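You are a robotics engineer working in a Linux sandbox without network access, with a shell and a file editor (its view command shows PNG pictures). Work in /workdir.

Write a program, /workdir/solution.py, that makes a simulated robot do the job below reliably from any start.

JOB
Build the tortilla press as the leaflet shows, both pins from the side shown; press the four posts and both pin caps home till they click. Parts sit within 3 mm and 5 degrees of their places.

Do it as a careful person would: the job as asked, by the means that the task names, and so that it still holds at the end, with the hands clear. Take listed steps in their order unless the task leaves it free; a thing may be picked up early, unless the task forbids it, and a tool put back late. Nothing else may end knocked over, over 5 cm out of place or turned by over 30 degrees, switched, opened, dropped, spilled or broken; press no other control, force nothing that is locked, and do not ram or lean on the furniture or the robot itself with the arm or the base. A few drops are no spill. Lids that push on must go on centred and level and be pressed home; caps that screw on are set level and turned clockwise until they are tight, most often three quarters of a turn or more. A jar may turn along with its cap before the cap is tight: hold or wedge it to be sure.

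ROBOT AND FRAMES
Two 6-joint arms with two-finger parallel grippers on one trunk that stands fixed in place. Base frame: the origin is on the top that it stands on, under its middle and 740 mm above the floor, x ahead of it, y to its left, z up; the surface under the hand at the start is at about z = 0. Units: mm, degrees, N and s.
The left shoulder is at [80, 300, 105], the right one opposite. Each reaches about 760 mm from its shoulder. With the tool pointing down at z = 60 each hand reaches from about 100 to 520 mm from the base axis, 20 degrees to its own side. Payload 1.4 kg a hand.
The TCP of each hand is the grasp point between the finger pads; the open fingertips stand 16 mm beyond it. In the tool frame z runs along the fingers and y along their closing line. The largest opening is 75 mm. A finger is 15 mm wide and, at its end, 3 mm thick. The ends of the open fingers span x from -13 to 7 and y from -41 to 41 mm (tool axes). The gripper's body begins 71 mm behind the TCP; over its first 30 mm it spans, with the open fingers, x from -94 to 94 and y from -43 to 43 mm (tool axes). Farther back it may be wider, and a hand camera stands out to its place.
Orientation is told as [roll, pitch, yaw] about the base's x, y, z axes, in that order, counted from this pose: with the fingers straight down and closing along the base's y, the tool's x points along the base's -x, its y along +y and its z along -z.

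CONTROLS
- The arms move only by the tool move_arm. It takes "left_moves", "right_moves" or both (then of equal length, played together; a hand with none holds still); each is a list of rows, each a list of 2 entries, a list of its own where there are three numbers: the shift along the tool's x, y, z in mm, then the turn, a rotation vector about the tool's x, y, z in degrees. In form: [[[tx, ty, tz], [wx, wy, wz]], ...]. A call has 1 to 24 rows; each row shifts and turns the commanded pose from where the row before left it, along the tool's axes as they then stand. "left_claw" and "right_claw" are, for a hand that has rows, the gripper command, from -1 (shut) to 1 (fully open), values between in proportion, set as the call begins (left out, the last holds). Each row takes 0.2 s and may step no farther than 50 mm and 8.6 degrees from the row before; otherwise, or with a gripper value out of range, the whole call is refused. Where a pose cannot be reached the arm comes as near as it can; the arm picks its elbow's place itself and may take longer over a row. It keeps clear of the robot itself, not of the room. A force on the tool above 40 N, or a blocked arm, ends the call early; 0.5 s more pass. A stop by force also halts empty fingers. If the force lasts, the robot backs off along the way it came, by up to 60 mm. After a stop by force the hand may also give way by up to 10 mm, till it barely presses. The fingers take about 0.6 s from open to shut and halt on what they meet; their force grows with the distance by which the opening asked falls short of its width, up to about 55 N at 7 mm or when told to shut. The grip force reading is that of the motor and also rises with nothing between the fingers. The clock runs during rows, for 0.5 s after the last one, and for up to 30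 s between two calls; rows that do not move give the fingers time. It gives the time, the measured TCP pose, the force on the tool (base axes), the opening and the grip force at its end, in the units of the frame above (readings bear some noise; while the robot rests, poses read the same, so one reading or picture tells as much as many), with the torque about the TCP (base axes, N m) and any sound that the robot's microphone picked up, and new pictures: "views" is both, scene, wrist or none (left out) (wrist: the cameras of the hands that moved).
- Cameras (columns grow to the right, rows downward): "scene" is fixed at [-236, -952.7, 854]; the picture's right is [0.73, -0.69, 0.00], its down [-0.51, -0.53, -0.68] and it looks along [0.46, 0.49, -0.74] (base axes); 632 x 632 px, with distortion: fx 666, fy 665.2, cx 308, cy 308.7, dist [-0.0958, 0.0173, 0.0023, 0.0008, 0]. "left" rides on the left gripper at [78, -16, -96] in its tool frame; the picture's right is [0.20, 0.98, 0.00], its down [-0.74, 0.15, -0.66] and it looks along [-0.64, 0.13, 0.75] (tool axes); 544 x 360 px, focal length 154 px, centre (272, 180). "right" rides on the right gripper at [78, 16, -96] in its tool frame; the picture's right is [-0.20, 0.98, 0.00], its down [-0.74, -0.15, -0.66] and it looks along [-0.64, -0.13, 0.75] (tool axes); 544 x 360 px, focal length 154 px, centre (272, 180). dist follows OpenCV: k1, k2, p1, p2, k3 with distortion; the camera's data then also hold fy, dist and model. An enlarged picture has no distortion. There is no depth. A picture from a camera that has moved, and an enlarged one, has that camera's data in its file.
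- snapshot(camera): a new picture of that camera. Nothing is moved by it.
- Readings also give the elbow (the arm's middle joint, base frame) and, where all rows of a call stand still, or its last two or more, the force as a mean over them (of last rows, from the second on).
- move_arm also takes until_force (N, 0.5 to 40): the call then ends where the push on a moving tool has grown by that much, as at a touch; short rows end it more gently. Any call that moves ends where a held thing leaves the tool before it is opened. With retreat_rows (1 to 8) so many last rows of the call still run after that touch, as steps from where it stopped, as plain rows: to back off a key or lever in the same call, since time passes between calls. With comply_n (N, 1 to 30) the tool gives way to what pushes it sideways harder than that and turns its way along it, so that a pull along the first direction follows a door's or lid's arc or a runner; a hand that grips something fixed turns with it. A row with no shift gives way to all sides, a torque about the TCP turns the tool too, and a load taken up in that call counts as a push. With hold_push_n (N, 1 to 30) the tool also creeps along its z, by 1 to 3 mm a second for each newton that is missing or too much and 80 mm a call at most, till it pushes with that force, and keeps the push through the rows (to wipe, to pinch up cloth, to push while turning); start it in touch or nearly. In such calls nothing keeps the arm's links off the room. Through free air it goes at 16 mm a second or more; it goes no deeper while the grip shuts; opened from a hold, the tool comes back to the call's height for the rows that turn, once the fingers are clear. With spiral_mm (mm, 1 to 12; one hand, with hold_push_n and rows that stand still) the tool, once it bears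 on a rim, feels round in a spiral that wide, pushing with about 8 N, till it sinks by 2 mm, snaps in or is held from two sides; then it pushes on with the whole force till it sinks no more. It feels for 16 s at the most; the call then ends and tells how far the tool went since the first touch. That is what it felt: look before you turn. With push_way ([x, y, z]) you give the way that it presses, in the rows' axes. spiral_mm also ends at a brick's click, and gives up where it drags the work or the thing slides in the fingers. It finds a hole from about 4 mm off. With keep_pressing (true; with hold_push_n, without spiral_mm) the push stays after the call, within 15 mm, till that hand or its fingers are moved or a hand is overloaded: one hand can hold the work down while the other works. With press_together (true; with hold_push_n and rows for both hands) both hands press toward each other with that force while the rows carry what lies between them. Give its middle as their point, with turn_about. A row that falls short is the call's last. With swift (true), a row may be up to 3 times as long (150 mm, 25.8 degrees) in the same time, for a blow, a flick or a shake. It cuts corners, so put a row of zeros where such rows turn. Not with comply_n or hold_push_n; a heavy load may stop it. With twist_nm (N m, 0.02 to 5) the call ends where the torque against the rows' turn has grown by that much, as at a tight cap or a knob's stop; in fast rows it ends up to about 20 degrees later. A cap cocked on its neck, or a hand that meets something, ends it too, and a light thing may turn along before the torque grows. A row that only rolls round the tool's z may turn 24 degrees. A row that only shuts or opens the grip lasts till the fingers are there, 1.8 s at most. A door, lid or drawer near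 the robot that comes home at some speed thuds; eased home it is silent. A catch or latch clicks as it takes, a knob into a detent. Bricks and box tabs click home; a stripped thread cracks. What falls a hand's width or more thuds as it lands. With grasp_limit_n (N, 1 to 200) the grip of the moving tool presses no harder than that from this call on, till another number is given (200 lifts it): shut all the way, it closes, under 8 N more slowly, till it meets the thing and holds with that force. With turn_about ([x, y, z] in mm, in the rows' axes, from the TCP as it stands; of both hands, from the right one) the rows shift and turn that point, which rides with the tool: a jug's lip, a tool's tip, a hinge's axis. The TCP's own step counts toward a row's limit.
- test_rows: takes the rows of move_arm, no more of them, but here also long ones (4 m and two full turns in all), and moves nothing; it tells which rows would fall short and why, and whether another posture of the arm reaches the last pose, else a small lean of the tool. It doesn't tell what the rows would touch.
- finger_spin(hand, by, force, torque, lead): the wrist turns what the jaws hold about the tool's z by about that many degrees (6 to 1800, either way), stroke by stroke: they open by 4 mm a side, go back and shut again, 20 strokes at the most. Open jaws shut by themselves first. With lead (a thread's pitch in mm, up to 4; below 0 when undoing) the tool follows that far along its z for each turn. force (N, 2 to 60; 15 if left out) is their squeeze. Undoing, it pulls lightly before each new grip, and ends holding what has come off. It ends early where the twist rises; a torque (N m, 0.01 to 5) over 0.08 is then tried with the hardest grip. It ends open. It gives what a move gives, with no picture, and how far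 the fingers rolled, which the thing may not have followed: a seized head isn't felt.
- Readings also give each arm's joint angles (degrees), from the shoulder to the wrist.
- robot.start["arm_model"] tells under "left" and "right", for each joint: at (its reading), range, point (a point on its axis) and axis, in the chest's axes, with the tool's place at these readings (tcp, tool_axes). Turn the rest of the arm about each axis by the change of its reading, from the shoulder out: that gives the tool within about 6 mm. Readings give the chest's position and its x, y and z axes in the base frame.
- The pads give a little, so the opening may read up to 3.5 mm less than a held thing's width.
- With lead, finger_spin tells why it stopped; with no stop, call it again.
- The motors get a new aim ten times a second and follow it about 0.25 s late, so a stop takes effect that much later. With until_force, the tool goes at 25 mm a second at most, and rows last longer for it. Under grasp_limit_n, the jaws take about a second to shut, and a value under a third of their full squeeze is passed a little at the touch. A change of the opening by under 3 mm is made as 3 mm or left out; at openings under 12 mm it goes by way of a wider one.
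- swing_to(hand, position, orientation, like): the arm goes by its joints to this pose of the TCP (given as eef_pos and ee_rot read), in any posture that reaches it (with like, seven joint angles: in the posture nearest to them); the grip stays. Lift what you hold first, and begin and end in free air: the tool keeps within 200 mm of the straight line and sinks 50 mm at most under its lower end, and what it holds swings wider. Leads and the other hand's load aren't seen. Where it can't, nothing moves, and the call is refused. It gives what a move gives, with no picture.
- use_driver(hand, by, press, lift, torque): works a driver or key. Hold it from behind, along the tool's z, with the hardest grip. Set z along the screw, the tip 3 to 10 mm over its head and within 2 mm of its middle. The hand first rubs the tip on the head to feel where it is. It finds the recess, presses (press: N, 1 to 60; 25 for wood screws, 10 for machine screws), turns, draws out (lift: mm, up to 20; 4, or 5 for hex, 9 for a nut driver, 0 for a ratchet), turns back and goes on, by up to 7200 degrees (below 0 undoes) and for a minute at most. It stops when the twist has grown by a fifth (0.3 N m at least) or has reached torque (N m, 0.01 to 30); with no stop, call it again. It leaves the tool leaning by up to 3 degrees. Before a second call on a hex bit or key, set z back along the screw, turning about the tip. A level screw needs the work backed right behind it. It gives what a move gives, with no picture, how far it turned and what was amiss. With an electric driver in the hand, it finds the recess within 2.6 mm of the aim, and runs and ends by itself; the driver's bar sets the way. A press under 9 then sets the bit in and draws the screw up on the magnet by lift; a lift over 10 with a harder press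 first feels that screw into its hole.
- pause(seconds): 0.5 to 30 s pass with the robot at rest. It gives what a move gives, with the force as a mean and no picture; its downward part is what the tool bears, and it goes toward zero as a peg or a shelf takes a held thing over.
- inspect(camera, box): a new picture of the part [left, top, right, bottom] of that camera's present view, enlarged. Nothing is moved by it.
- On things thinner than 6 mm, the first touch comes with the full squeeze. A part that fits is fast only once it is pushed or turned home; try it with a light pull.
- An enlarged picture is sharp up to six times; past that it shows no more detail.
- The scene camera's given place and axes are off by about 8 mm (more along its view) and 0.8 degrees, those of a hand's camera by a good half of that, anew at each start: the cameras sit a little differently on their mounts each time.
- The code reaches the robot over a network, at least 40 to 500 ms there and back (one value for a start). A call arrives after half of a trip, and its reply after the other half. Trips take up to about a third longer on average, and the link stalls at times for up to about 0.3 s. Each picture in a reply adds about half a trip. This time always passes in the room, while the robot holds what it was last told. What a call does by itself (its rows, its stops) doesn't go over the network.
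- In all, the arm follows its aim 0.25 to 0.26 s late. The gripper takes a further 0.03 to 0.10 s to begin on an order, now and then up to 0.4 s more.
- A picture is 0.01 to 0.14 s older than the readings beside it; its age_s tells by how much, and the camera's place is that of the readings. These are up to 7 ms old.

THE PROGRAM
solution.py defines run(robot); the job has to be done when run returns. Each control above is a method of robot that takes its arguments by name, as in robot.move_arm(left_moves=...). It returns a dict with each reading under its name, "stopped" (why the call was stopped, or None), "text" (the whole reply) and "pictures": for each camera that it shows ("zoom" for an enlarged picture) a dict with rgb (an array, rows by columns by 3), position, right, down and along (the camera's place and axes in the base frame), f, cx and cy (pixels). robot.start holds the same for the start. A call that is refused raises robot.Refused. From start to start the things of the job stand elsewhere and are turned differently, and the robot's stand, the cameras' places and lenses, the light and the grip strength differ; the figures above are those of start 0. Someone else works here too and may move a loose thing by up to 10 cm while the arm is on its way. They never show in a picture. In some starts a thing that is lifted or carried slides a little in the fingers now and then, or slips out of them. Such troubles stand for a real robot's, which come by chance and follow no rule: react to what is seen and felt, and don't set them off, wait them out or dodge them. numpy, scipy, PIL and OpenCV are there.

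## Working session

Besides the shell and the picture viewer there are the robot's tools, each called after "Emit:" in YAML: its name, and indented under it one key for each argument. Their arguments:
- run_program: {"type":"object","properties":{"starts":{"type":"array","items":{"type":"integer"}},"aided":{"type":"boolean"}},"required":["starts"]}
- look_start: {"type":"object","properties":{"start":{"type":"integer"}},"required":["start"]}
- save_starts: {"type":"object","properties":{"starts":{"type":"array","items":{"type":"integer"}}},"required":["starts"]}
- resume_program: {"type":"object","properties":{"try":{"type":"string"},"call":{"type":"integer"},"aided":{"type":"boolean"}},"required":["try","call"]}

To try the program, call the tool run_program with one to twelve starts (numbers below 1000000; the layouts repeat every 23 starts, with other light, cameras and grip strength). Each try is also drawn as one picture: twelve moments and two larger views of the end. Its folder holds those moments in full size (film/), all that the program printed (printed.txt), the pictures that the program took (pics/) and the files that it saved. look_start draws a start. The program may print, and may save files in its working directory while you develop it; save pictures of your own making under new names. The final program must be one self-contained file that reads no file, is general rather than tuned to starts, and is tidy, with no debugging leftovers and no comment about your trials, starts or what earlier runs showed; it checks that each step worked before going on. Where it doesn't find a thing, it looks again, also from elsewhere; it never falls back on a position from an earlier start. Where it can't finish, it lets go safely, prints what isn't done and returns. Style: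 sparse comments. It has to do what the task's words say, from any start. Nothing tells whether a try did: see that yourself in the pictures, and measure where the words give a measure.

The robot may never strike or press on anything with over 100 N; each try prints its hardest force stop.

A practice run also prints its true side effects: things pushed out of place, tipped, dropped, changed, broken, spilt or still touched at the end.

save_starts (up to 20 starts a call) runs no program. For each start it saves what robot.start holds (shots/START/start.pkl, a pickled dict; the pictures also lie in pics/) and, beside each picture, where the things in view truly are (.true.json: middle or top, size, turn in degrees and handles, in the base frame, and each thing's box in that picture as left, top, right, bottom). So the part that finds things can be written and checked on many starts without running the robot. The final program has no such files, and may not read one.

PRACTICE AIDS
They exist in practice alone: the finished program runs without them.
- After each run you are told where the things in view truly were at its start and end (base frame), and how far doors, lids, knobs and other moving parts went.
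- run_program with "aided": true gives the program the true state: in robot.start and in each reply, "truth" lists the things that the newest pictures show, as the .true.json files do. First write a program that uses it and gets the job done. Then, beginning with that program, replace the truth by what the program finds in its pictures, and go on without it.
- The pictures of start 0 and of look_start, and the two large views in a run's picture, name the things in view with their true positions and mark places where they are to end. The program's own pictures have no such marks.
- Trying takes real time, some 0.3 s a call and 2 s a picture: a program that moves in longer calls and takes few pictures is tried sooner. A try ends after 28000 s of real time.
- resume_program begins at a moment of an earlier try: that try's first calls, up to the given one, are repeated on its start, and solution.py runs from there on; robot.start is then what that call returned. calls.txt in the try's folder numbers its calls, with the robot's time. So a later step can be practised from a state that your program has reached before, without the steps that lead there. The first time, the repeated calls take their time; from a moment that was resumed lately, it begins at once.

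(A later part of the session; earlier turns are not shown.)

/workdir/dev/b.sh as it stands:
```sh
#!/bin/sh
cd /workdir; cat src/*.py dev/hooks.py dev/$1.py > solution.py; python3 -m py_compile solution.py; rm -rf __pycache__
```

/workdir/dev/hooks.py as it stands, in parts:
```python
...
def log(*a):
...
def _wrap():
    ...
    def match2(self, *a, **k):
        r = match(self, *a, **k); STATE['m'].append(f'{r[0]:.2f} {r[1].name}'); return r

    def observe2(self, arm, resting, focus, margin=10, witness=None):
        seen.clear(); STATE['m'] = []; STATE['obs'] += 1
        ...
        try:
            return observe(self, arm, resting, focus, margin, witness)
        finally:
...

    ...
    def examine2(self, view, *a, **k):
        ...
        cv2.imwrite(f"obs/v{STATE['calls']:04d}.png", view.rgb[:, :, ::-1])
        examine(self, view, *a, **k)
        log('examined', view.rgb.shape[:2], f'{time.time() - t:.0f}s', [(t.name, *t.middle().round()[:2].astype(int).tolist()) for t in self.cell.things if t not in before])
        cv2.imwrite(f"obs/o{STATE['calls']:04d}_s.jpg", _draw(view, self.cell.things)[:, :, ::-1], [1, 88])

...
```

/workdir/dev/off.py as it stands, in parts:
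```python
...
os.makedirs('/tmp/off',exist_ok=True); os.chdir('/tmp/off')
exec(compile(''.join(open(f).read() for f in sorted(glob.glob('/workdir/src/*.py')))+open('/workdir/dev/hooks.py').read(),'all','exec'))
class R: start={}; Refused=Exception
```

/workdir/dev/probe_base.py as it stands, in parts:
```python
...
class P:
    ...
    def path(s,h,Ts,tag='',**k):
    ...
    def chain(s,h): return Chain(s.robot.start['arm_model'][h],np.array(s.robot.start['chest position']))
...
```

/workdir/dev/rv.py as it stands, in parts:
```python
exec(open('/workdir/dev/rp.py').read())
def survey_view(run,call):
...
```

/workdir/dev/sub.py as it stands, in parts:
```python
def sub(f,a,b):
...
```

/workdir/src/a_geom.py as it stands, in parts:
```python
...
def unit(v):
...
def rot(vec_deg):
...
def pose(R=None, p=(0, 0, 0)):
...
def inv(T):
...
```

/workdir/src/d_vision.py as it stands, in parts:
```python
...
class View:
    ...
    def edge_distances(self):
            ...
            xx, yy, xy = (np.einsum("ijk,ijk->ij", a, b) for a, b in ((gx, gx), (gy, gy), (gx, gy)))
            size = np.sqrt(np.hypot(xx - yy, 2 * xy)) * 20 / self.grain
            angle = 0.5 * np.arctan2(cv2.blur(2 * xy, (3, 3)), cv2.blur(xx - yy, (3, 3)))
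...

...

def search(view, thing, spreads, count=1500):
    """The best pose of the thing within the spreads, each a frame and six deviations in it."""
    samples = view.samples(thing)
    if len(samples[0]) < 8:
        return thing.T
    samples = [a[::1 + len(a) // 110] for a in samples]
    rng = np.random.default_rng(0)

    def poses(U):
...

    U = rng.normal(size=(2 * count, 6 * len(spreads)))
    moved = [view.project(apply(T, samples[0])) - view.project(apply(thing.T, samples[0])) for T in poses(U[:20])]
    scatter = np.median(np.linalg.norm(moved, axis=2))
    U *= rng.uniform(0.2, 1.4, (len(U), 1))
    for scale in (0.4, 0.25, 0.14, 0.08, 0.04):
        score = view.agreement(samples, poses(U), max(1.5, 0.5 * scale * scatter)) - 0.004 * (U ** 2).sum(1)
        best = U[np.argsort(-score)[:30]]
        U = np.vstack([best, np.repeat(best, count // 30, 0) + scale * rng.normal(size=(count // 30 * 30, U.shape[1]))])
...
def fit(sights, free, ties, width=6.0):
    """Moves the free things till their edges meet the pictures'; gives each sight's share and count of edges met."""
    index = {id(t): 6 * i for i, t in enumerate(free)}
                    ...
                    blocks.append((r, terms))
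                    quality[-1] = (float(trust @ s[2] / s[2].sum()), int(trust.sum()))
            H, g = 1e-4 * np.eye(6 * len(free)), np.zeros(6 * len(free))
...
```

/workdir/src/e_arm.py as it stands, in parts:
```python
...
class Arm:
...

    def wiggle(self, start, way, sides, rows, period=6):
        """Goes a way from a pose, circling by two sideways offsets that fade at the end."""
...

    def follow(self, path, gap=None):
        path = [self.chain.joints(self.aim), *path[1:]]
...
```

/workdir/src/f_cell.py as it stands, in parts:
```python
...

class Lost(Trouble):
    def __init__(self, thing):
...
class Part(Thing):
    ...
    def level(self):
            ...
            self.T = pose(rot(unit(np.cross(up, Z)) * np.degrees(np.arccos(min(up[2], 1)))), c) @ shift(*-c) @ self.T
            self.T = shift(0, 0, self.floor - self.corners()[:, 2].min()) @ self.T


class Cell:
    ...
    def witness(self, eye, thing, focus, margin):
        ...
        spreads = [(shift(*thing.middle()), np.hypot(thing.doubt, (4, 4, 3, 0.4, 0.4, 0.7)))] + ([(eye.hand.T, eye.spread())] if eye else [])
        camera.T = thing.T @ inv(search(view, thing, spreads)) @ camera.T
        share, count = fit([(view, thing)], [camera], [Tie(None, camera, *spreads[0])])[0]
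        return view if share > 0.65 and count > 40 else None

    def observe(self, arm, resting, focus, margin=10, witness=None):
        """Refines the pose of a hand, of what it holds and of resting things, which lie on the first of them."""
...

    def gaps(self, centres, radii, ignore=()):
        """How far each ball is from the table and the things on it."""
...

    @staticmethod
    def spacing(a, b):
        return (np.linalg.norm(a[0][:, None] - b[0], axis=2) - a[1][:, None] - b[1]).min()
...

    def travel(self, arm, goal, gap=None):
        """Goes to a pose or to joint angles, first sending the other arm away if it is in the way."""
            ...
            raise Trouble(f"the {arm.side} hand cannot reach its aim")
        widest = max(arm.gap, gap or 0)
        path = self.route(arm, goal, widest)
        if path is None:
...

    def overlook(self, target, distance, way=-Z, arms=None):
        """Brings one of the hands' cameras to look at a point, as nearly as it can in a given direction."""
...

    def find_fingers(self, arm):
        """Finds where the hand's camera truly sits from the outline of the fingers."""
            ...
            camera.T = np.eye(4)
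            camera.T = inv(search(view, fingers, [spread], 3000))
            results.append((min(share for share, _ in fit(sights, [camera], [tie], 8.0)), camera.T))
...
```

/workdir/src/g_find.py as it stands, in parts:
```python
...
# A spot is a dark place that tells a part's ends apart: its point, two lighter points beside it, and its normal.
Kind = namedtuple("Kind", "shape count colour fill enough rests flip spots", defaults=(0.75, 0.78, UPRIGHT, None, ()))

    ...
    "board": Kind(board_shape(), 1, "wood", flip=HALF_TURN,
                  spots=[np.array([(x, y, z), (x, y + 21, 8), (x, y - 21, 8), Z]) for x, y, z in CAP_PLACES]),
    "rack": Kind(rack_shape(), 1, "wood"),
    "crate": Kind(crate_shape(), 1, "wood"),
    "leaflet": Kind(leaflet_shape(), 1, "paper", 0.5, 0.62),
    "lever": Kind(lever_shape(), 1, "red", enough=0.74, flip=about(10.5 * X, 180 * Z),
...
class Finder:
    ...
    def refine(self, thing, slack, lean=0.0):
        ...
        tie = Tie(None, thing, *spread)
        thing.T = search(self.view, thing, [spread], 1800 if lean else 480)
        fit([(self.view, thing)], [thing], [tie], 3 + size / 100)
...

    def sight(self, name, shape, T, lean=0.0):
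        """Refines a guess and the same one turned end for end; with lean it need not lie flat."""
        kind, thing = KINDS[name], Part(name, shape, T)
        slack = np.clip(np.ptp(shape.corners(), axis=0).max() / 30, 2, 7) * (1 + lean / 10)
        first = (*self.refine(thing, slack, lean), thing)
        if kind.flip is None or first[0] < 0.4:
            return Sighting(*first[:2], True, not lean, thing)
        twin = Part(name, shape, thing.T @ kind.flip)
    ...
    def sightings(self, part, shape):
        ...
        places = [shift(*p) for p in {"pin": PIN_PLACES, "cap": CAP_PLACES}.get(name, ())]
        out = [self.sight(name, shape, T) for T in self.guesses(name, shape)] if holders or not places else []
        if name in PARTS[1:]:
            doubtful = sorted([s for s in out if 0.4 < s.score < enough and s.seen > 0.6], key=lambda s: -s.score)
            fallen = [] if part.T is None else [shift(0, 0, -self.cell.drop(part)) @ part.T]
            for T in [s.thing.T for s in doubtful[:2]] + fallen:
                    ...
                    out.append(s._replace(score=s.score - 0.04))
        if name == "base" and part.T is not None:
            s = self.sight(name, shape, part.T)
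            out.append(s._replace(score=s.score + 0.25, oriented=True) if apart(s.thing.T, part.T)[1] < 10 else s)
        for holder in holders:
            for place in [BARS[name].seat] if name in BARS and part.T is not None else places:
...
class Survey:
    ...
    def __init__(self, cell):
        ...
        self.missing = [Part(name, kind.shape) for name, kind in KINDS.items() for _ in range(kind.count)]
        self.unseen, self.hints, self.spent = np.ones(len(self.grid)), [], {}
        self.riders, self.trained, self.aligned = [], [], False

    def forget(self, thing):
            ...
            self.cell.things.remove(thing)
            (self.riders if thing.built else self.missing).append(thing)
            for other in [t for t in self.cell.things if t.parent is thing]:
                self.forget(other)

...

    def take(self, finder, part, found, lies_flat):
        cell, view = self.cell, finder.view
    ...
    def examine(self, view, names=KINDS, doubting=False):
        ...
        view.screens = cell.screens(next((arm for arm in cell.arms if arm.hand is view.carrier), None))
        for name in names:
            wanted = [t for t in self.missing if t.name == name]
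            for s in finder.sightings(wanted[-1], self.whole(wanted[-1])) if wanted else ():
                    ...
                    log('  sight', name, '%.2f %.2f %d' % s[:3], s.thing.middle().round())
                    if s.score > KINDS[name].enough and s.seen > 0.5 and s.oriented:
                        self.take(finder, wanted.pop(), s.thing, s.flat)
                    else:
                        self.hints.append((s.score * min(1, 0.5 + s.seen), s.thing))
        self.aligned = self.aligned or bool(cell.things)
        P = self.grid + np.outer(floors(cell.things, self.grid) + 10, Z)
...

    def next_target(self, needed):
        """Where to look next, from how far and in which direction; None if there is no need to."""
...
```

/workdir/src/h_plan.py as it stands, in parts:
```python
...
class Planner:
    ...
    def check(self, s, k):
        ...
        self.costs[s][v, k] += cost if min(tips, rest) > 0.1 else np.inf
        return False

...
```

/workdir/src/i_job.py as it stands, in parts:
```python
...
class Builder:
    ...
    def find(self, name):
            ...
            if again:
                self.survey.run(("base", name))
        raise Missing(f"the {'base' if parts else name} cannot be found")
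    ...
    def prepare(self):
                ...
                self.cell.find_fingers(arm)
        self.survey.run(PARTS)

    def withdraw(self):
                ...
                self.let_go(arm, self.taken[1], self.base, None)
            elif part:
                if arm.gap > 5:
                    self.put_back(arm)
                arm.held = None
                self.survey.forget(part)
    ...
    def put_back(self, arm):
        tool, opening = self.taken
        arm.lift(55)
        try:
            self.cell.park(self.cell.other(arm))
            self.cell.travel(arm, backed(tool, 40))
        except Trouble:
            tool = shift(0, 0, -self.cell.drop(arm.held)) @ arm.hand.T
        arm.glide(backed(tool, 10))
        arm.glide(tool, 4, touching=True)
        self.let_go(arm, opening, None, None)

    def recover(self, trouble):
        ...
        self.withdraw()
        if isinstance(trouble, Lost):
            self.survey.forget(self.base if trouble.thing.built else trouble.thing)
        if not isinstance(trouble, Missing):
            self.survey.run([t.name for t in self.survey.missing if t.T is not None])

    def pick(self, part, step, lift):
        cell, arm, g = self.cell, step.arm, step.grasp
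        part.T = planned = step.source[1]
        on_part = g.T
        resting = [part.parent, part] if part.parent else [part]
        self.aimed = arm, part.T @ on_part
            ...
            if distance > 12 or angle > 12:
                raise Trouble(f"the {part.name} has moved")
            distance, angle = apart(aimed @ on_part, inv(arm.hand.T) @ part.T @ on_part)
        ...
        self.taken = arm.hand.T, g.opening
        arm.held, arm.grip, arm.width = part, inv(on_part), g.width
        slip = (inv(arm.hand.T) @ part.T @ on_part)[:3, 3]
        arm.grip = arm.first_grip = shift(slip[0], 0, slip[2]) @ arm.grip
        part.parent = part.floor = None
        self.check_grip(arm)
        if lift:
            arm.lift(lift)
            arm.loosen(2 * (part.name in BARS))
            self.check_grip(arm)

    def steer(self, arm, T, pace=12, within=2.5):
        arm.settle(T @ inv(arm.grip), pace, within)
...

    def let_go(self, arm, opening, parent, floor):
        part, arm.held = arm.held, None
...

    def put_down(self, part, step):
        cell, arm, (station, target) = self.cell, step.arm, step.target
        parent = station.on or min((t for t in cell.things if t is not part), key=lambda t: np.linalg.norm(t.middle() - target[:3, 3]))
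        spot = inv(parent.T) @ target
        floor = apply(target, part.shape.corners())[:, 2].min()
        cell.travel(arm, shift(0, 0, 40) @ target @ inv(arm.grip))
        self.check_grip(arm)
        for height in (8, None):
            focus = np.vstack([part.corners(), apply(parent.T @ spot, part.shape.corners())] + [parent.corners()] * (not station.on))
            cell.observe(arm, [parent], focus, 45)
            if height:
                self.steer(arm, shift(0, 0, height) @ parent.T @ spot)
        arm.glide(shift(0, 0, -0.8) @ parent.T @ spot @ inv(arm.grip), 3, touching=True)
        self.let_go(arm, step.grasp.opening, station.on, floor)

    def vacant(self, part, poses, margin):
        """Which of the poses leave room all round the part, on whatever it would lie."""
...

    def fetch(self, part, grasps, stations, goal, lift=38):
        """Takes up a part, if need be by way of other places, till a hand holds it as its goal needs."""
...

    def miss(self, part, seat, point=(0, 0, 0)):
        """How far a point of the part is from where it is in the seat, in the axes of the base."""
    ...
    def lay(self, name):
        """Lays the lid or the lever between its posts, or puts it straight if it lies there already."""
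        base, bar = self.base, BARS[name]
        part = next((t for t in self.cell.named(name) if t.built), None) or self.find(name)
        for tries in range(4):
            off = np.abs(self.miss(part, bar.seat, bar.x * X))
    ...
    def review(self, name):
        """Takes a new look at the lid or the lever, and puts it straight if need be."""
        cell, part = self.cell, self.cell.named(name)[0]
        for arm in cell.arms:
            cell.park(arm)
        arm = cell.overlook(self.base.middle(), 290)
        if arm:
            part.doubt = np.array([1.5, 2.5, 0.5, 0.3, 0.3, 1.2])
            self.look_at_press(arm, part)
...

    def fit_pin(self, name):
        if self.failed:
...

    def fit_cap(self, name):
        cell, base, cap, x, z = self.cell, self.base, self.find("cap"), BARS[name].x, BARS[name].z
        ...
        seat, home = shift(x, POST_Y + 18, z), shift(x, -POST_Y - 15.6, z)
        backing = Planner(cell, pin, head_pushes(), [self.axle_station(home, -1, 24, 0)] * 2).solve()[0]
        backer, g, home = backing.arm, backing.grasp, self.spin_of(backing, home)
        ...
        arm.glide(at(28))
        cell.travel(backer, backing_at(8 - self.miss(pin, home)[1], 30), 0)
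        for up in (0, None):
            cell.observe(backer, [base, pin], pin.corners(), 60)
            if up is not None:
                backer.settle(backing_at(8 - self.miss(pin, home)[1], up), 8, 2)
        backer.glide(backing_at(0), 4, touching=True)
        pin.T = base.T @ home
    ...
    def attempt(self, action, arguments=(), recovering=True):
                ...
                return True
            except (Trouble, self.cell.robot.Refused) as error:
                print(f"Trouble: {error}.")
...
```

```bash
cd /workdir; cat dev/sub.py; cat > /tmp/e1.py <<'E'
import sys; sys.path.insert(0,'/workdir/dev')
from sub import sub
D,A,C,G,H,I,J=['/workdir/src/'+n+'.py' for n in ('d_vision','e_arm','f_cell','g_find','h_plan','i_job','j_run')]

# search over several views
sub(D,'''def search(view, thing, spreads, count=1500):
    """The best pose of the thing within the spreads, each a frame and six deviations in it."""
    samples = view.samples(thing)
    if len(samples[0]) < 8:
        return thing.T
    samples = [a[::1 + len(a) // 110] for a in samples]
    rng = np.random.default_rng(0)
''','''def search(views, thing, spreads, count=1500):
    """The best pose of the thing within the spreads, each a frame and six deviations in it."""
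    sights = [(view, [a[::1 + len(a) // 110] for a in view.samples(thing)]) for view in views]
    sights = [(view, samples) for view, samples in sights if len(samples[0]) >= 8]
    if not sights:
        return thing.T
    rng = np.random.default_rng(0)
''')
sub(D,'''    moved = [view.project(apply(T, samples[0])) - view.project(apply(thing.T, samples[0])) for T in poses(U[:20])]
    scatter = np.median(np.linalg.norm(moved, axis=2))
    U *= rng.uniform(0.2, 1.4, (len(U), 1))
    for scale in (0.4, 0.25, 0.14, 0.08, 0.04):
        score = view.agreement(samples, poses(U), max(1.5, 0.5 * scale * scatter)) - 0.004 * (U ** 2).sum(1)
''','''    scatters = [np.median([np.linalg.norm(view.project(apply(T, P)) - view.project(apply(thing.T, P)), axis=1) for T in poses(U[:20])])
                for view, (P, _, _) in sights]
    U *= rng.uniform(0.2, 1.4, (len(U), 1))
    for scale in (0.4, 0.25, 0.14, 0.08, 0.04):
        scores = [view.agreement(samples, poses(U), max(1.5, 0.5 * scale * scatter)) for (view, samples), scatter in zip(sights, scatters)]
        score = np.average(scores, 0, [min(len(samples[0]), 50) for _, samples in sights]) - 0.004 * (U ** 2).sum(1)
''')
sub(D,'''gives each sight's share and count of edges met."""''','''gives for each sight the share of its samples met, and their count."""''')
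sub(D,'''int(trust.sum()))''','''len(trust))''')
sub(D,'''            size = np.sqrt(''','''            del gx, gy
            size = np.sqrt(''')
sub(G,'search(self.view, thing,','search([self.view], thing,')
sub(C,'inv(search(view, thing, spreads))','inv(search([view], thing, spreads))')
sub(C,'share > 0.65 and count > 40','share > 0.65 and share * count > 40')
sub(C,'inv(search(view, fingers,','inv(search([view], fingers,')

s=open(C).read()
a,b=s.index('    def observe('),s.index('    def gaps(')
s=s[:a]+'''    def observe(self, arm, resting, focus, margin=10, witness=None, play=1.0):
        """Refines the pose of a hand, of resting things, which lie on the first of them, and, given play, of what it holds."""
        views = [self.zoom(arm, focus, margin + 2 * np.linalg.norm(arm.spread()[:3]))] + [witness] * bool(witness)
        for thing in resting:
            thing.level()
        everything = self.things + [view.carrier for view in views]
        before, results = [t.T for t in everything], []
        for times in (1, 2.5, 5):
            results.append((self.match(arm, views, resting, times, play), [(t.T, t.covariance) for t in everything]))
            for t, T in zip(everything, before):
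                t.T = T
            if results[-1][0].agreed > 0.76:
                break
        match, state = max(results, key=lambda r: r[0].merit)
        if match.seen < 0.5:
            raise Lost(match.worst)
        for t, (T, covariance) in zip(everything, state):
            t.T, t.covariance = T, covariance
        arm.learn()
        for thing in resting:
            thing.doubt = np.minimum(thing.doubt, Part.STILL if thing.floor is not None else 1.5)

    def match(self, arm, views, resting, times, play):
        """Fits all poses with so many times the usual doubt; what strays far has to fit the better for it."""
        root, held, cameras = resting[0], [arm.held] * bool(arm.held and play), [view.carrier for view in views]
        spreads = {t: (shift(*t.middle()), t.doubt * (times, times, 1, 1, 1, times)) for t in resting}
        ties = [Tie(None, root, *spreads[root]), Tie(None, arm.hand, arm.hand.T, arm.spread())]
        ties += [Tie(root, camera, spreads[root][0], (3, 3, 3, 0.5, 0.5, 0.5)) for camera in cameras[1:]]
        loose, in_hand = [Tie(root, t, *spreads[t]) for t in resting[1:]], self.IN_HAND * times * play
        if held:
            loose.append(Tie(arm.hand, Thing(T=arm.hand.T @ arm.first_grip), arm.hand.T @ self.PAD, in_hand))
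            loose[-1].b = arm.held
        T = search(views[:1], root, [spreads[root], (arm.hand.T, arm.spread() * (0.8 + 0.4 * times))])
        arm.set_hand(root.T @ inv(T) @ arm.hand.T)
        was = root.T
        fit([(view, root) for view in views], [root] + cameras, ties)
        root.T, now = was, root.T
        self.carry(root, now)
        arm.set_hand(arm.hand.T)
        for thing in resting[1:]:
            self.carry(thing, search(views, thing, [(shift(*thing.middle()), spreads[thing][1])], 600))
        if held:
            arm.held.T = search(views, arm.held, [(arm.hand.T @ self.PAD, in_hand)], 900)
        things, was = resting + held, [t.T for t in resting]
        quality = fit([(view, thing) for view in views for thing in things], things + cameras, ties + loose, 4.0)
        for thing, T in zip(resting, was):
            thing.T, now = T, thing.T
            self.carry(thing, now, resting)
        if not held:
            arm.set_hand(arm.hand.T)
        shares, counts = np.reshape(quality, (len(views), len(things), 2)).T
        seen = (shares * np.minimum(1, shares * counts / 15)).max(1)
        agreed = np.minimum(np.average(shares, 1, np.minimum(counts, 50) + 1e-6), seen)
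        strain = sum(((times * tie.strain()) ** 2).sum() for tie in ties[:1] + loose)
        return Match(agreed.sum() - min(0.008 * strain, 0.25), agreed.min(), seen.min(), things[seen.argmin()])

'''+s[b:]
a,b=s.index('    def overlook('),s.index('    def find_fingers(')
s=s[:a]+'''    def overlook(self, target, distance, ways=(-Z,), arms=None, showing=None):
        """Brings one of the hands' cameras to look at a point, as nearly as it can in one of the ways; it may have to show a thing's points."""
        sight = pose(rot(-Y * 14))
        leaning = [unit(way + lean * side) for way in ways for lean in (0.02, 0.3, 0.6, 1.0) for side in spokes(way, 8)]
        poses = np.array([pose(np.column_stack([x, np.cross(z, x), z]), target - far * distance * z) @ inv(sight)
                          for far in (1, 0.8) for z in leaning for x in spokes(z, 12)])
        choices = []
        for arm in arms or self.arms:
            q = arm.rough_joints(poses @ shift(*-arm.mount[:3, 3]))
            slack, probe = arm.chain.slack(q), self.view(arm, self.picture(arm.side))
            probe.screens = [(t, margin) for t, margin in probe.screens if t is not arm.hand]
            cost = 6 * (1 - (poses[:, :3, :3] @ sight[:3, 2] @ np.transpose(ways)).max(1)) + np.abs(q - arm.q).max(1) / 400
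            cost += np.maximum(15 - slack, 0) / 30 + 1 - np.linalg.norm(poses[:, :3, 3] - target, axis=1) / distance
            choices += [(c, arm, joints, probe) for c, joints in zip(cost[slack > 3], q[slack > 3])]
        for _, arm, q, probe in sorted(choices, key=lambda c: c[0])[:150 * len(ways)]:
            probe.carrier = Thing(T=arm.true_pose(q, arm.errors))
            if probe.carrier.T[2, 3] > 125 and (not showing or probe.shows(*showing).mean() > 0.85):
                if self.freedom(arm, q, arm.gap) > 2 and self.route(arm, q, arm.gap):
                    self.travel(arm, q)
                    return arm
        return None

'''+s[b:]
open(C,'w').write(s)
sub(C,'''class Lost(Trouble):''','''Match = namedtuple("Match", "merit agreed seen worst")


class Lost(Trouble):''')
sub(C,'''            self.T = shift(0, 0, self.floor - self.corners()[:, 2].min()) @ self.T
''','''        low = self.corners()[:, 2].min()
        if self.floor is not None or low < 3:
            self.T = shift(0, 0, (self.floor or 0) - low) @ self.T
''')
sub(C,'''        widest = max(arm.gap, gap or 0)
''','''        if gap is not None and gap < arm.gap - 2:
            self.rise(arm)
        widest = max(arm.gap, gap or 0)
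''')
sub(C,'''    def travel(self''','''    def rise(self, arm):
        """Lifts an empty hand till its fingers could shut on nothing."""
        height = max(range(0, 71, 10), key=lambda h: min(self.freedom(arm, arm.rough_joints(backed(arm.hand.T, h)), 0), 1))
        if height:
            arm.lift(height)

    def travel(self''')

# finding
sub(G,'"Kind", "shape count colour fill enough rests flip spots", defaults=(0.75, 0.78,','"Kind", "shape count colour fill enough rests flip spots", defaults=(0.75, 0.8,')
sub(G,'[np.array([(x, y, z), (x, y + 21, 8), (x, y - 21, 8), Z])','[np.array([(x, y, z), (-27, 10, 8), (24, 5, 8), Z])')
sub(G,'"paper", 0.5, 0.62)','"paper", 0.5)')
sub(G,'''    def sight(self, name, shape, T, lean=0.0):
        """Refines a guess and the same one turned end for end; with lean it need not lie flat."""
        kind, thing = KINDS[name], Part(name, shape, T)
        slack = np.clip(np.ptp(shape.corners(), axis=0).max() / 30, 2, 7) * (1 + lean / 10)
        first = (*self.refine(thing, slack, lean), thing)
        if kind.flip is None or first[0] < 0.4:
''','''    def sight(self, name, shape, T, lean=0.0, before=None):
        """Refines a guess, and the same one turned end for end unless a pose before tells; with lean it need not lie flat."""
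        kind = KINDS[name]
        thing = Part(name, shape, T @ kind.flip if before is not None and T[:3, 0] @ before[:3, 0] < 0 else T)
        slack = np.clip(np.ptp(shape.corners(), axis=0).max() / 30, 2, 7) * (1 + lean / 10)
        first = (*self.refine(thing, slack, lean), thing)
        if kind.flip is None or before is not None or first[0] < 0.4:
''')
sub(G,'''        out = [self.sight(name, shape, T) for T in self.guesses(name, shape)] if holders or not places else []
''','''        before = part.T if name in ("base", "board") else None
        out = [self.sight(name, shape, T, 0, before) for T in self.guesses(name, shape)] if holders or not places else []
''')
sub(G,'''[shift(0, 0, -self.cell.drop(part)) @ part.T]''','''[shift(0, 0, -depth) @ part.T for depth in {0, self.cell.drop(part)}]''')
sub(G,'''        if name == "base" and part.T is not None:
            s = self.sight(name, shape, part.T)
            out.append(s._replace(score=s.score + 0.25, oriented=True) if apart(s.thing.T, part.T)[1] < 10 else s)
''','''        if before is not None:
            s = self.sight(name, shape, before, 0, before)
            out.append(s._replace(score=s.score + (0.25 if name == "base" else 0.05)))
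''')
sub(G,'''        self.riders, self.trained, self.aligned = [], [], False
''','''        self.riders, self.trained, self.aligned, self.mislaid = [], [], False, set()
''')
sub(G,'''            (self.riders if thing.built else self.missing).append(thing)
''','''            (self.riders if thing.built else self.missing).append(thing)
            self.mislaid.add(thing.name)
''')
sub(G,'''        for name in names:
            wanted''','''        # The wooden things are much alike, so the best sightings among them are taken first.
        for name, extra in [(n, 0.1) for n in names if KINDS[n].colour == "wood"] + [(n, 0) for n in names]:
            wanted''')
sub(G,'''                    if s.score > KINDS[name].enough and s.seen > 0.5 and s.oriented:
                        self.take(finder, wanted.pop(), s.thing, s.flat)
                    else:
                        self.hints.append((s.score * min(1, 0.5 + s.seen), s.thing))
''','''                    if s.score > KINDS[name].enough + extra and s.seen > (0.65 if name == "leaflet" else 0.5) and s.oriented:
                        self.take(finder, wanted.pop(), s.thing, s.flat)
                    elif self.reach(s.thing.middle()) < 680:
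                        self.hints.append((s.score * min(1, 0.5 + s.seen) + 0.3 * (name == "leaflet"), s.thing))
''')
sub(G,'''    def take(self''','''    def reach(self, P):
        return np.min([np.linalg.norm(P - arm.chain.foot, axis=-1) for arm in self.cell.arms], 0)

    def take(self''')
s=open(G).read()
a=s.index('    def next_target(')
s=s[:a]+'''    def next_target(self, needed, thorough):
        """Where to look next, from how far and in which directions; None if there is no need to."""
        cell, names = self.cell, [t.name for t in self.missing]
        urgent = [t for t in self.missing if t.name in needed]
        if not urgent and not (thorough and self.missing):
            return None
        self.hints = sorted([(w, t) for w, t in self.hints if t.name in names and (t in urgent or not self.clashes(t))], key=lambda h: h[0])
        while self.hints and self.hints[-1][0] > 0.6:
            thing = self.hints[-1][1]
            self.hints = [(w, t) for w, t in self.hints if np.linalg.norm(t.middle() - thing.middle()) > 60]
            visits = self.spent[tuple(thing.middle() // 70)] = self.spent.get(tuple(thing.middle() // 70), 0) + 1
            if visits <= 2 and thing.name == "leaflet":
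                return thing.middle(), 420, [unit(thing.T[:3, 0] - 0.8 * Z)]
            if visits <= 2:
                side = thing.T[:3, 1] * (1, 1, 0) * (-1) ** visits
                return thing.middle(), 230 if thing.name == "cap" else 330, [unit(side * (thing.name in SMALL) - Z)]
        places = [t.middle() for t in urgent if t.T is not None] or [t.middle() for t in cell.things if t.name in PARTS] or [(300, 0, 0)]
        near = np.linalg.norm(self.grid[:, None] - places, axis=2).min(1)
        interest = self.unseen * (np.exp(-(near / 170) ** 2) + 0.15 * bool(urgent)) * (self.reach(self.grid) < 620) * (self.grid[:, 0] > 0)
        interest = cv2.GaussianBlur(interest.reshape(len(np.unique(self.grid[:, 1])), -1), (0, 0), 70 / self.STEP).ravel()
        return (self.grid[interest.argmax()], 340, [-Z]) if urgent or interest.max() > 0.25 else None

    def run(self, needed=(), thorough=False):
        """Looks for what is needed and for what has been mislaid; if thorough, for all that may stand in the way."""
        cell, grid = self.cell, table_grid(60)
        self.unseen, self.spent, self.hints = np.ones(len(self.grid)), {}, []
        self.examine(cell.mosaic(None, np.vstack([grid, grid + 270 * Z]), 1.5), doubting=True)
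        needed = {*needed, *self.mislaid}
        self.hints += [(0.62, t) for t in self.missing if t.name in needed and t.T is not None]
        for _ in range(14):
            fresh = [arm for arm in cell.arms if arm not in self.trained and cell.named("base")][:1]
            choice = (cell.named("base")[0].middle(), 330, [-Z]) if fresh else self.next_target(needed | self.mislaid, thorough)
            if choice is None:
                break
            self.trained += fresh
            arm = cell.overlook(*choice, fresh)
            log('survey', [t.name for t in self.missing], choice[0].round(), arm and arm.side)
            if arm:
                self.look_from(arm, choice[0])
                cell.park(arm)
            self.unseen[np.linalg.norm(self.grid - choice[0], axis=1) < 90] *= 0.3
        self.mislaid.clear()
'''
open(G,'w').write(s)
sub(G,'self.spent = np.ones(len(self.grid)), [], {}','self.spent = np.ones(len(self.grid)), [], {}')

# arm
s=open(A).read()
a,b=s.index('    def wiggle('),s.index('    def follow(')
s=s[:a]+'''    def wiggle(self, end, sides, rows=18, period=6):
        """Goes to a pose given as it is read, circling by two sideways offsets that fade at the end."""
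        k = np.arange(1, rows + 1)
        size, turn = np.minimum(1, np.minimum(k / 2, (rows - k) / 3)), 2 * np.pi * k / period
        offsets = np.outer(size * np.sin(turn), sides[0]) + np.outer(size * np.cos(turn), sides[1])
        return self.send([shift(*d) @ between(self.aim, end, s) for d, s in zip(offsets, k / rows)], touching=True)

'''+s[b:]
open(A,'w').write(s)
E
python3 /tmp/e1.py
```

```text
def sub(f,a,b):
    f='/workdir/'+f
    s=open(f).read(); assert s.count(a)==1,(f,a,s.count(a)); open(f,'w').write(s.replace(a,b))Traceback (most recent call last):
  File "/tmp/e1.py", line 6, in <module>
    sub(D,'''def search(view, thing, spreads, count=1500):
    ~~~^^^^^^^^^^^^^^^^^^^^^^^^^^^^^^^^^^^^^^^^^^^^^^^^^^^
        """The best pose of the thing within the spreads, each a frame and six deviations in it."""
        ^^^^^^^^^^^^^^^^^^^^^^^^^^^^^^^^^^^^^^^^^^^^^^^^^^^^^^^^^^^^^^^^^^^^^^^^^^^^^^^^^^^^^^^^^^^
    ...<11 lines>...
        rng = np.random.default_rng(0)
        ^^^^^^^^^^^^^^^^^^^^^^^^^^^^^^
    ''')
    ^^^^
  File "/workdir/dev/sub.py", line 3, in sub
    s=open(f).read(); assert s.count(a)==1,(f,a,s.count(a)); open(f,'w').write(s.replace(a,b))
      ~~~~^^^
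FileNotFoundError: [Errno 2] No such file or directory: '/workdir//workdir/src/d_vision.py'
```

```bash
cd /workdir; sed -i "s#    f='/workdir/'+f#    f=f if f[0]=='/' else '/workdir/'+f#" dev/sub.py; python3 /tmp/e1.py && cat > /tmp/e2.py <<'E'
import sys; sys.path.insert(0,'/workdir/dev')
from sub import sub
D,A,C,G,H,I,J=['/workdir/src/'+n+'.py' for n in ('d_vision','e_arm','f_cell','g_find','h_plan','i_job','j_run')]
sub(C,'witness=None, play=1.0):','witness=None, play=IN_HAND):')
sub(C,'[arm.held] * bool(arm.held and play)','[arm.held] * bool(arm.held and play.any())')
sub(C,'self.IN_HAND * times * play','times * play')

sub(I,'''                self.survey.run(("base", name))''','''                self.survey.run(("base", name))''')
sub(I,'''        self.survey.run(PARTS)
''','''        self.survey.run(PARTS, thorough=True)
        self.find("base")
''')
sub(I,'''            elif part:
                if arm.gap > 5:
                    self.put_back(arm)
                arm.held = None''','''            elif part:
                self.put_back(arm)
                arm.held = None''')
sub(I,'''        tool, opening = self.taken
        arm.lift(55)
        try:
            self.cell.park(self.cell.other(arm))
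            self.cell.travel(arm, backed(tool, 40))
        except Trouble:
            tool = shift(0, 0, -self.cell.drop(arm.held)) @ arm.hand.T
        arm.glide(backed(tool, 10))
        arm.glide(tool, 4, touching=True)
        self.let_go(arm, opening, None, None)
''','''        """Returns a part to where it was taken from, or else sets it down below the hand, as long as it is held."""
        tool, opening = self.taken
        if arm.gap > 5:
            arm.lift(55)
        if arm.gap > 5:
            try:
                self.cell.park(self.cell.other(arm))
                self.cell.travel(arm, backed(tool, 40))
            except Trouble:
                tool = shift(0, 0, -self.cell.drop(arm.held)) @ arm.hand.T
        for height, pace in ((10, 12), (0, 4)):
            if arm.gap > 5:
                arm.glide(backed(tool, height), pace, touching=not height)
        if arm.gap > 5:
            self.let_go(arm, opening, None, None)
''')
sub(I,'''        if isinstance(trouble, Lost):
            self.survey.forget(self.base if trouble.thing.built else trouble.thing)
        if not isinstance(trouble, Missing):
            self.survey.run([t.name for t in self.survey.missing if t.T is not None])
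''','''        if isinstance(trouble, Lost):
            thing = trouble.thing
            thing.built &= thing.name not in BARS or BARS[thing.name].x in self.pins
            self.survey.forget(self.base if thing.built else thing)
        if isinstance(trouble, Missing):
            for thing in [t for t in self.cell.things if not t.built and t.name not in ("base", "leaflet")]:
                self.survey.forget(thing)
        self.survey.run()
        self.find("base")
''')
sub(I,'''    def pick(self, part, step, lift):
        cell, arm, g = self.cell, step.arm, step.grasp
        part.T = planned = step.source[1]
        on_part = g.T
''','''    def pick(self, part, step, lift):
        """Takes a part, unless it turns out to lie otherwise than was planned for."""
        cell, arm, g, planned = self.cell, step.arm, step.grasp, part.T
        on_part = inv(part.T) @ step.source[1] @ g.T
''')
sub(I,'''                raise Trouble(f"the {part.name} has moved")''','''                return False''')
sub(I,'''        arm.held, arm.grip, arm.width = part, inv(on_part), g.width
        slip = (inv(arm.hand.T) @ part.T @ on_part)[:3, 3]
        arm.grip = arm.first_grip = shift(slip[0], 0, slip[2]) @ arm.grip
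''','''        slip = (inv(arm.hand.T) @ part.T @ on_part)[:3, 3]
        arm.held, arm.width = part, g.width
        arm.grip = arm.first_grip = shift(slip[0], 0, slip[2]) @ inv(g.T)
''')
sub(I,'''            arm.loosen(2 * (part.name in BARS))
            self.check_grip(arm)
''','''            arm.loosen(2 * (part.name in BARS))
            self.check_grip(arm)
        return True
''')
s=open(I).read()
a,b=s.index('    def put_down('),s.index('    def vacant(')
s=s[:a]+'''    def put_down(self, part, step):
        cell, arm, (station, target) = self.cell, step.arm, step.target
        floor, was = apply(target, part.shape.corners())[:, 2].min(), self.base.T
        cell.travel(arm, shift(0, 0, 40) @ target @ inv(arm.grip))
        for height in (8, None):
            self.check_grip(arm)
            if station.on:
                cell.observe(arm, [self.base], np.vstack([part.corners(), apply(target, part.shape.corners())]), 45)
                target, was = self.base.T @ inv(was) @ target, self.base.T
            if height:
                arm.settle(shift(0, 0, height) @ target @ inv(arm.grip), 12)
        arm.glide(shift(0, 0, -0.8) @ target @ inv(arm.grip), 3, touching=True)
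        self.let_go(arm, step.grasp.opening, station.on, floor)

'''+s[b:]
a,b=s.index('    def steer('),s.index('    def let_go(')
s=s[:a]+s[b:]
a,b=s.index('    def fetch('),s.index('    def miss(')
s=s[:a]+'''    def plan(self, part, grasps, stations):
        """The fingers turn a round part freely about its axis, and they right a post that lies askew."""
        poses = spun(part.T, SPINS) if part.name in ROUND else [part.T]
        if part.name in POSTS and part.floor is None:
            poses = [part.T @ pose(rot(Z * turn)) for turn in range(-20, 21, 10)]
        return Planner(self.cell, part, grasps, [Station(poses), *stations], self.failed).solve()

    def look_closely(self, part):
        arm = self.cell.overlook(part.middle(), 280)
        if arm:
            part.doubt = np.maximum(part.doubt, Part.PUT)
            self.cell.observe(arm, [part.parent, part] if part.parent else [part], part.corners(), 45)

    def fetch(self, part, grasps, stations, goal, lift=38):
        """Takes up a part, if need be by way of other places, till a hand holds it as its goal needs."""
        for _ in range(9):
            try:
                step, *later = self.plan(part, grasps, [*(stations(part) if lift else []), goal])
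            except Trouble:
                self.look_closely(part)
                raise
            if self.pick(part, step, lift):
                self.aimed = step.arm, step.target[1] @ step.grasp.T
                if not later:
                    return step
                self.put_down(part, step)
        raise Trouble(f"the {part.name} cannot be taken in the right way")

'''+s[b:]
a,b=s.index('    def fit_pin('),s.index('    def fit_cap(')
s=s[:a]+'''    def look_at_pin(self, arm, seat, eye, play):
        cell, base, pin = self.cell, self.base, arm.held
        self.check_grip(arm)
        focus = np.vstack([pin.corners(), apply(base.T @ seat, (0, 8, 0))])
        witness = cell.witness(eye, base, focus, 70) or eye and cell.witness(None, base, focus, 80)
        cell.observe(arm, [base], focus, 60, witness, play)
        if witness:
            arm.first_grip = arm.grip
        log('  pin', self.miss(pin, seat).round(1), self.miss(pin, seat, 84 * Y).round(1), arm.force, base.T[:2, 3])

    def aim_pin(self, arm, seat):
        """Puts the tip before the hole. The hand's own camera cannot see the pin's slope, so the other hand watches."""
        cell, base, pin = self.cell, self.base, arm.held
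        play = Cell.IN_HAND * (1, 1, 1, 1, 0.45, 1)

        def at(out, up=0):
            return base.T @ shift(0, -out, up) @ seat @ inv(arm.grip)

        cell.travel(arm, at(92, 35))
        self.check_grip(arm)
        shaft = np.vstack([apply(T, np.outer(range(40, 76, 5), Y)) for T in (pin.T, at(85) @ arm.grip)])
        ways = [unit(base.T[:3, :3] @ (x, y, -0.55)) for x in (-1, 1) for y in (-0.9, 0, 0.9)]
        eye = cell.overlook(shaft.mean(0), 330, ways, [cell.other(arm)], (shaft, pin))
        self.look_at_pin(arm, seat, eye, play)
        arm.glide(at(92))
        for tries in range(10):
            arm.arrive(at(81), -12 * base.T[:3, 1])
            self.look_at_pin(arm, seat, eye, play)
            if all(np.hypot(*self.miss(pin, seat, y * Y)[::2]) < most + 0.15 * tries for y, most in ((84, 1.2), (0, 1.8))):
                break
        return eye

    def slide_pin(self, arm, seat, eye, goal):
        """Moves the pin along the line it is on, wiggling where it sticks, till it stands so far out; true if it does."""
        base, pin, axes = self.base, arm.held, self.base.T[:3, :3].T
        out, stalls = -self.miss(pin, seat)[1], 0
        length, start, read = out - goal, arm.aim, arm.read
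        end = start @ inv(arm.aim_for(arm.hand.T)) @ arm.aim_for(shift(*length * axes[1]) @ arm.hand.T)
        while (out - goal) * np.sign(length) > 4 and stalls < 5:
            gone = (arm.read - read)[:3, 3] @ axes[1] / length
            stride = min(abs(out - goal) + 1.5, 10 if stalls else 17)
            if stalls:
                arm.send(arm.steps([between(start, end, gone - 2 / abs(length))], 5), touching=True)
                arm.wiggle(between(start, end, gone + stride / abs(length)), (0.7 + 0.8 * stalls) * axes[::2])
            else:
                arm.send(arm.steps([between(start, end, gone + stride / abs(length))], 5), touching=True)
            base.doubt = np.array([2, 4, 0.2, 0.15, 0.15, 1.5])
            self.look_at_pin(arm, seat, eye, np.zeros(6))
            before, out = out, -self.miss(pin, seat)[1]
            stalls = 0 if (before - out) * np.sign(length) > 0.45 * stride else stalls + 1
        return stalls < 5

    def fit_pin(self, name):
        """Puts a pin most of the way through; the rest is done together with its cap."""
        if self.failed:
            self.review(name)
        base, pin, x = self.base, self.find("pin"), BARS[name].x
        seat = shift(x, -POST_Y - 15.6, BARS[name].z)

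        def inside():
            return all(np.hypot(*self.miss(pin, seat, y * Y)[::2]) < 12 for y in (0, 84)) and self.miss(pin, seat)[1] > -66

        started = inside()
        step = self.fetch(pin, pin_grasps(), self.round_stations, self.axle_station(shift(0, -16) @ seat, -1, 70, alone=True), 0 if started else 38)
        arm, seat = step.arm, self.spin_of(step, seat)
        eye = None if started else self.aim_pin(arm, seat)
        try:
            if not self.slide_pin(arm, seat, eye, 16):
                self.slide_pin(arm, seat, eye, 90)
                raise Trouble("the pin does not go through")
        finally:
            if inside():
                pin.T = base.T @ shift(0, self.miss(pin, seat)[1]) @ seat
                self.let_go(arm, step.grasp.opening, base, None)
            elif self.holds(arm):
                arm.glide(shift(*-15 * base.T[:3, 1]) @ arm.hand.T, 5, touching=True)
        pin.built, self.pins[x] = True, pin

'''+s[b:]
open(I,'w').write(s)
sub(I,'''self.axle_station(home, -1, 24, 0)''','''self.axle_station(home, -1, 30, 0)''')
sub(I,'''        cell.travel(backer, backing_at(8 - self.miss(pin, home)[1], 30), 0)
        for up in (0, None):
            cell.observe(backer, [base, pin], pin.corners(), 60)
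            if up is not None:
                backer.settle(backing_at(8 - self.miss(pin, home)[1], up), 8, 2)
''','''        behind = 9 - self.miss(pin, home)[1]
        cell.travel(backer, backing_at(behind, 30), 0)
        for up in (0, None):
            cell.observe(backer, [base], pin.corners(), 70, cell.witness(None, base, pin.corners(), 80))
            if up is not None:
                backer.settle(backing_at(behind, up), 8, 2)
''')
sub(I,'''        cell, part = self.cell, self.cell.named(name)[0]
        for arm in cell.arms:
            cell.park(arm)
        arm = cell.overlook(self.base.middle(), 290)
        if arm:
''','''        cell, part = self.cell, self.bar(name)
        for arm in cell.arms:
            cell.park(arm)
        arm = part.built and cell.overlook(self.base.middle(), 290)
        if arm:
''')
sub(I,'''        base, bar = self.base, BARS[name]
        part = next((t for t in self.cell.named(name) if t.built), None) or self.find(name)
''','''        base, bar, part = self.base, BARS[name], self.bar(name)
''')
sub(I,'''    @staticmethod
    def holds(''','''    def bar(self, name):
        return next((t for t in self.cell.named(name) if t.built), None) or self.find(name)

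    @staticmethod
    def holds(''')
sub(I,'except (Trouble, self.cell.robot.Refused) as error:','except Exception as error:')
H2='/workdir/dev/hooks.py'
sub(H2,'''STATE['m'].append(f'{r[0]:.2f} {r[1].name}')''','''STATE['m'].append(f'{r.merit:.2f} {r.agreed:.2f} {r.seen:.2f} {r.worst.name}')''')
sub(H2,'margin=10, witness=None):','margin=10, witness=None, play=Cell.IN_HAND):')
sub(H2,'return observe(self, arm, resting, focus, margin, witness)','return observe(self, arm, resting, focus, margin, witness, play)')
sub(H2,'''        examine(self, view, *a, **k)
''','''        import fcntl
        with open('/tmp/off_lock%d' % (os.getpid() % 2 if view.size[0] > 1000 else os.getpid()), 'w') as lock:
            fcntl.flock(lock, fcntl.LOCK_EX); examine(self, view, *a, **k); view.distances = None
''')
E
python3 /tmp/e2.py; sh dev/b.sh full; grep -n "search(" src/*.py dev/hooks.py | cut -c1-140
```

```text
src/d_vision.py:130:def search(views, thing, spreads, count=1500):
src/f_cell.py:164:        camera.T = thing.T @ inv(search([view], thing, spreads)) @ camera.T
src/f_cell.py:200:        T = search(views[:1], root, [spreads[root], (arm.hand.T, arm.spread() * (0.8 + 0.4 * times))])
src/f_cell.py:208:            self.carry(thing, search(views, thing, [(shift(*thing.middle()), spreads[thing][1])], 600))
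src/f_cell.py:210:            arm.held.T = search(views, arm.held, [(arm.hand.T @ self.PAD, in_hand)], 900)
src/f_cell.py:368:            camera.T = inv(search([view], fingers, [spread], 3000))
src/g_find.py:184:        thing.T = search([self.view], thing, [spread], 1800 if lean else 480)
dev/hooks.py:192:    T = search(v, base, [(shift(*base.middle()), [15, 15, 8, .6, .6, 1.])], 3000)
```

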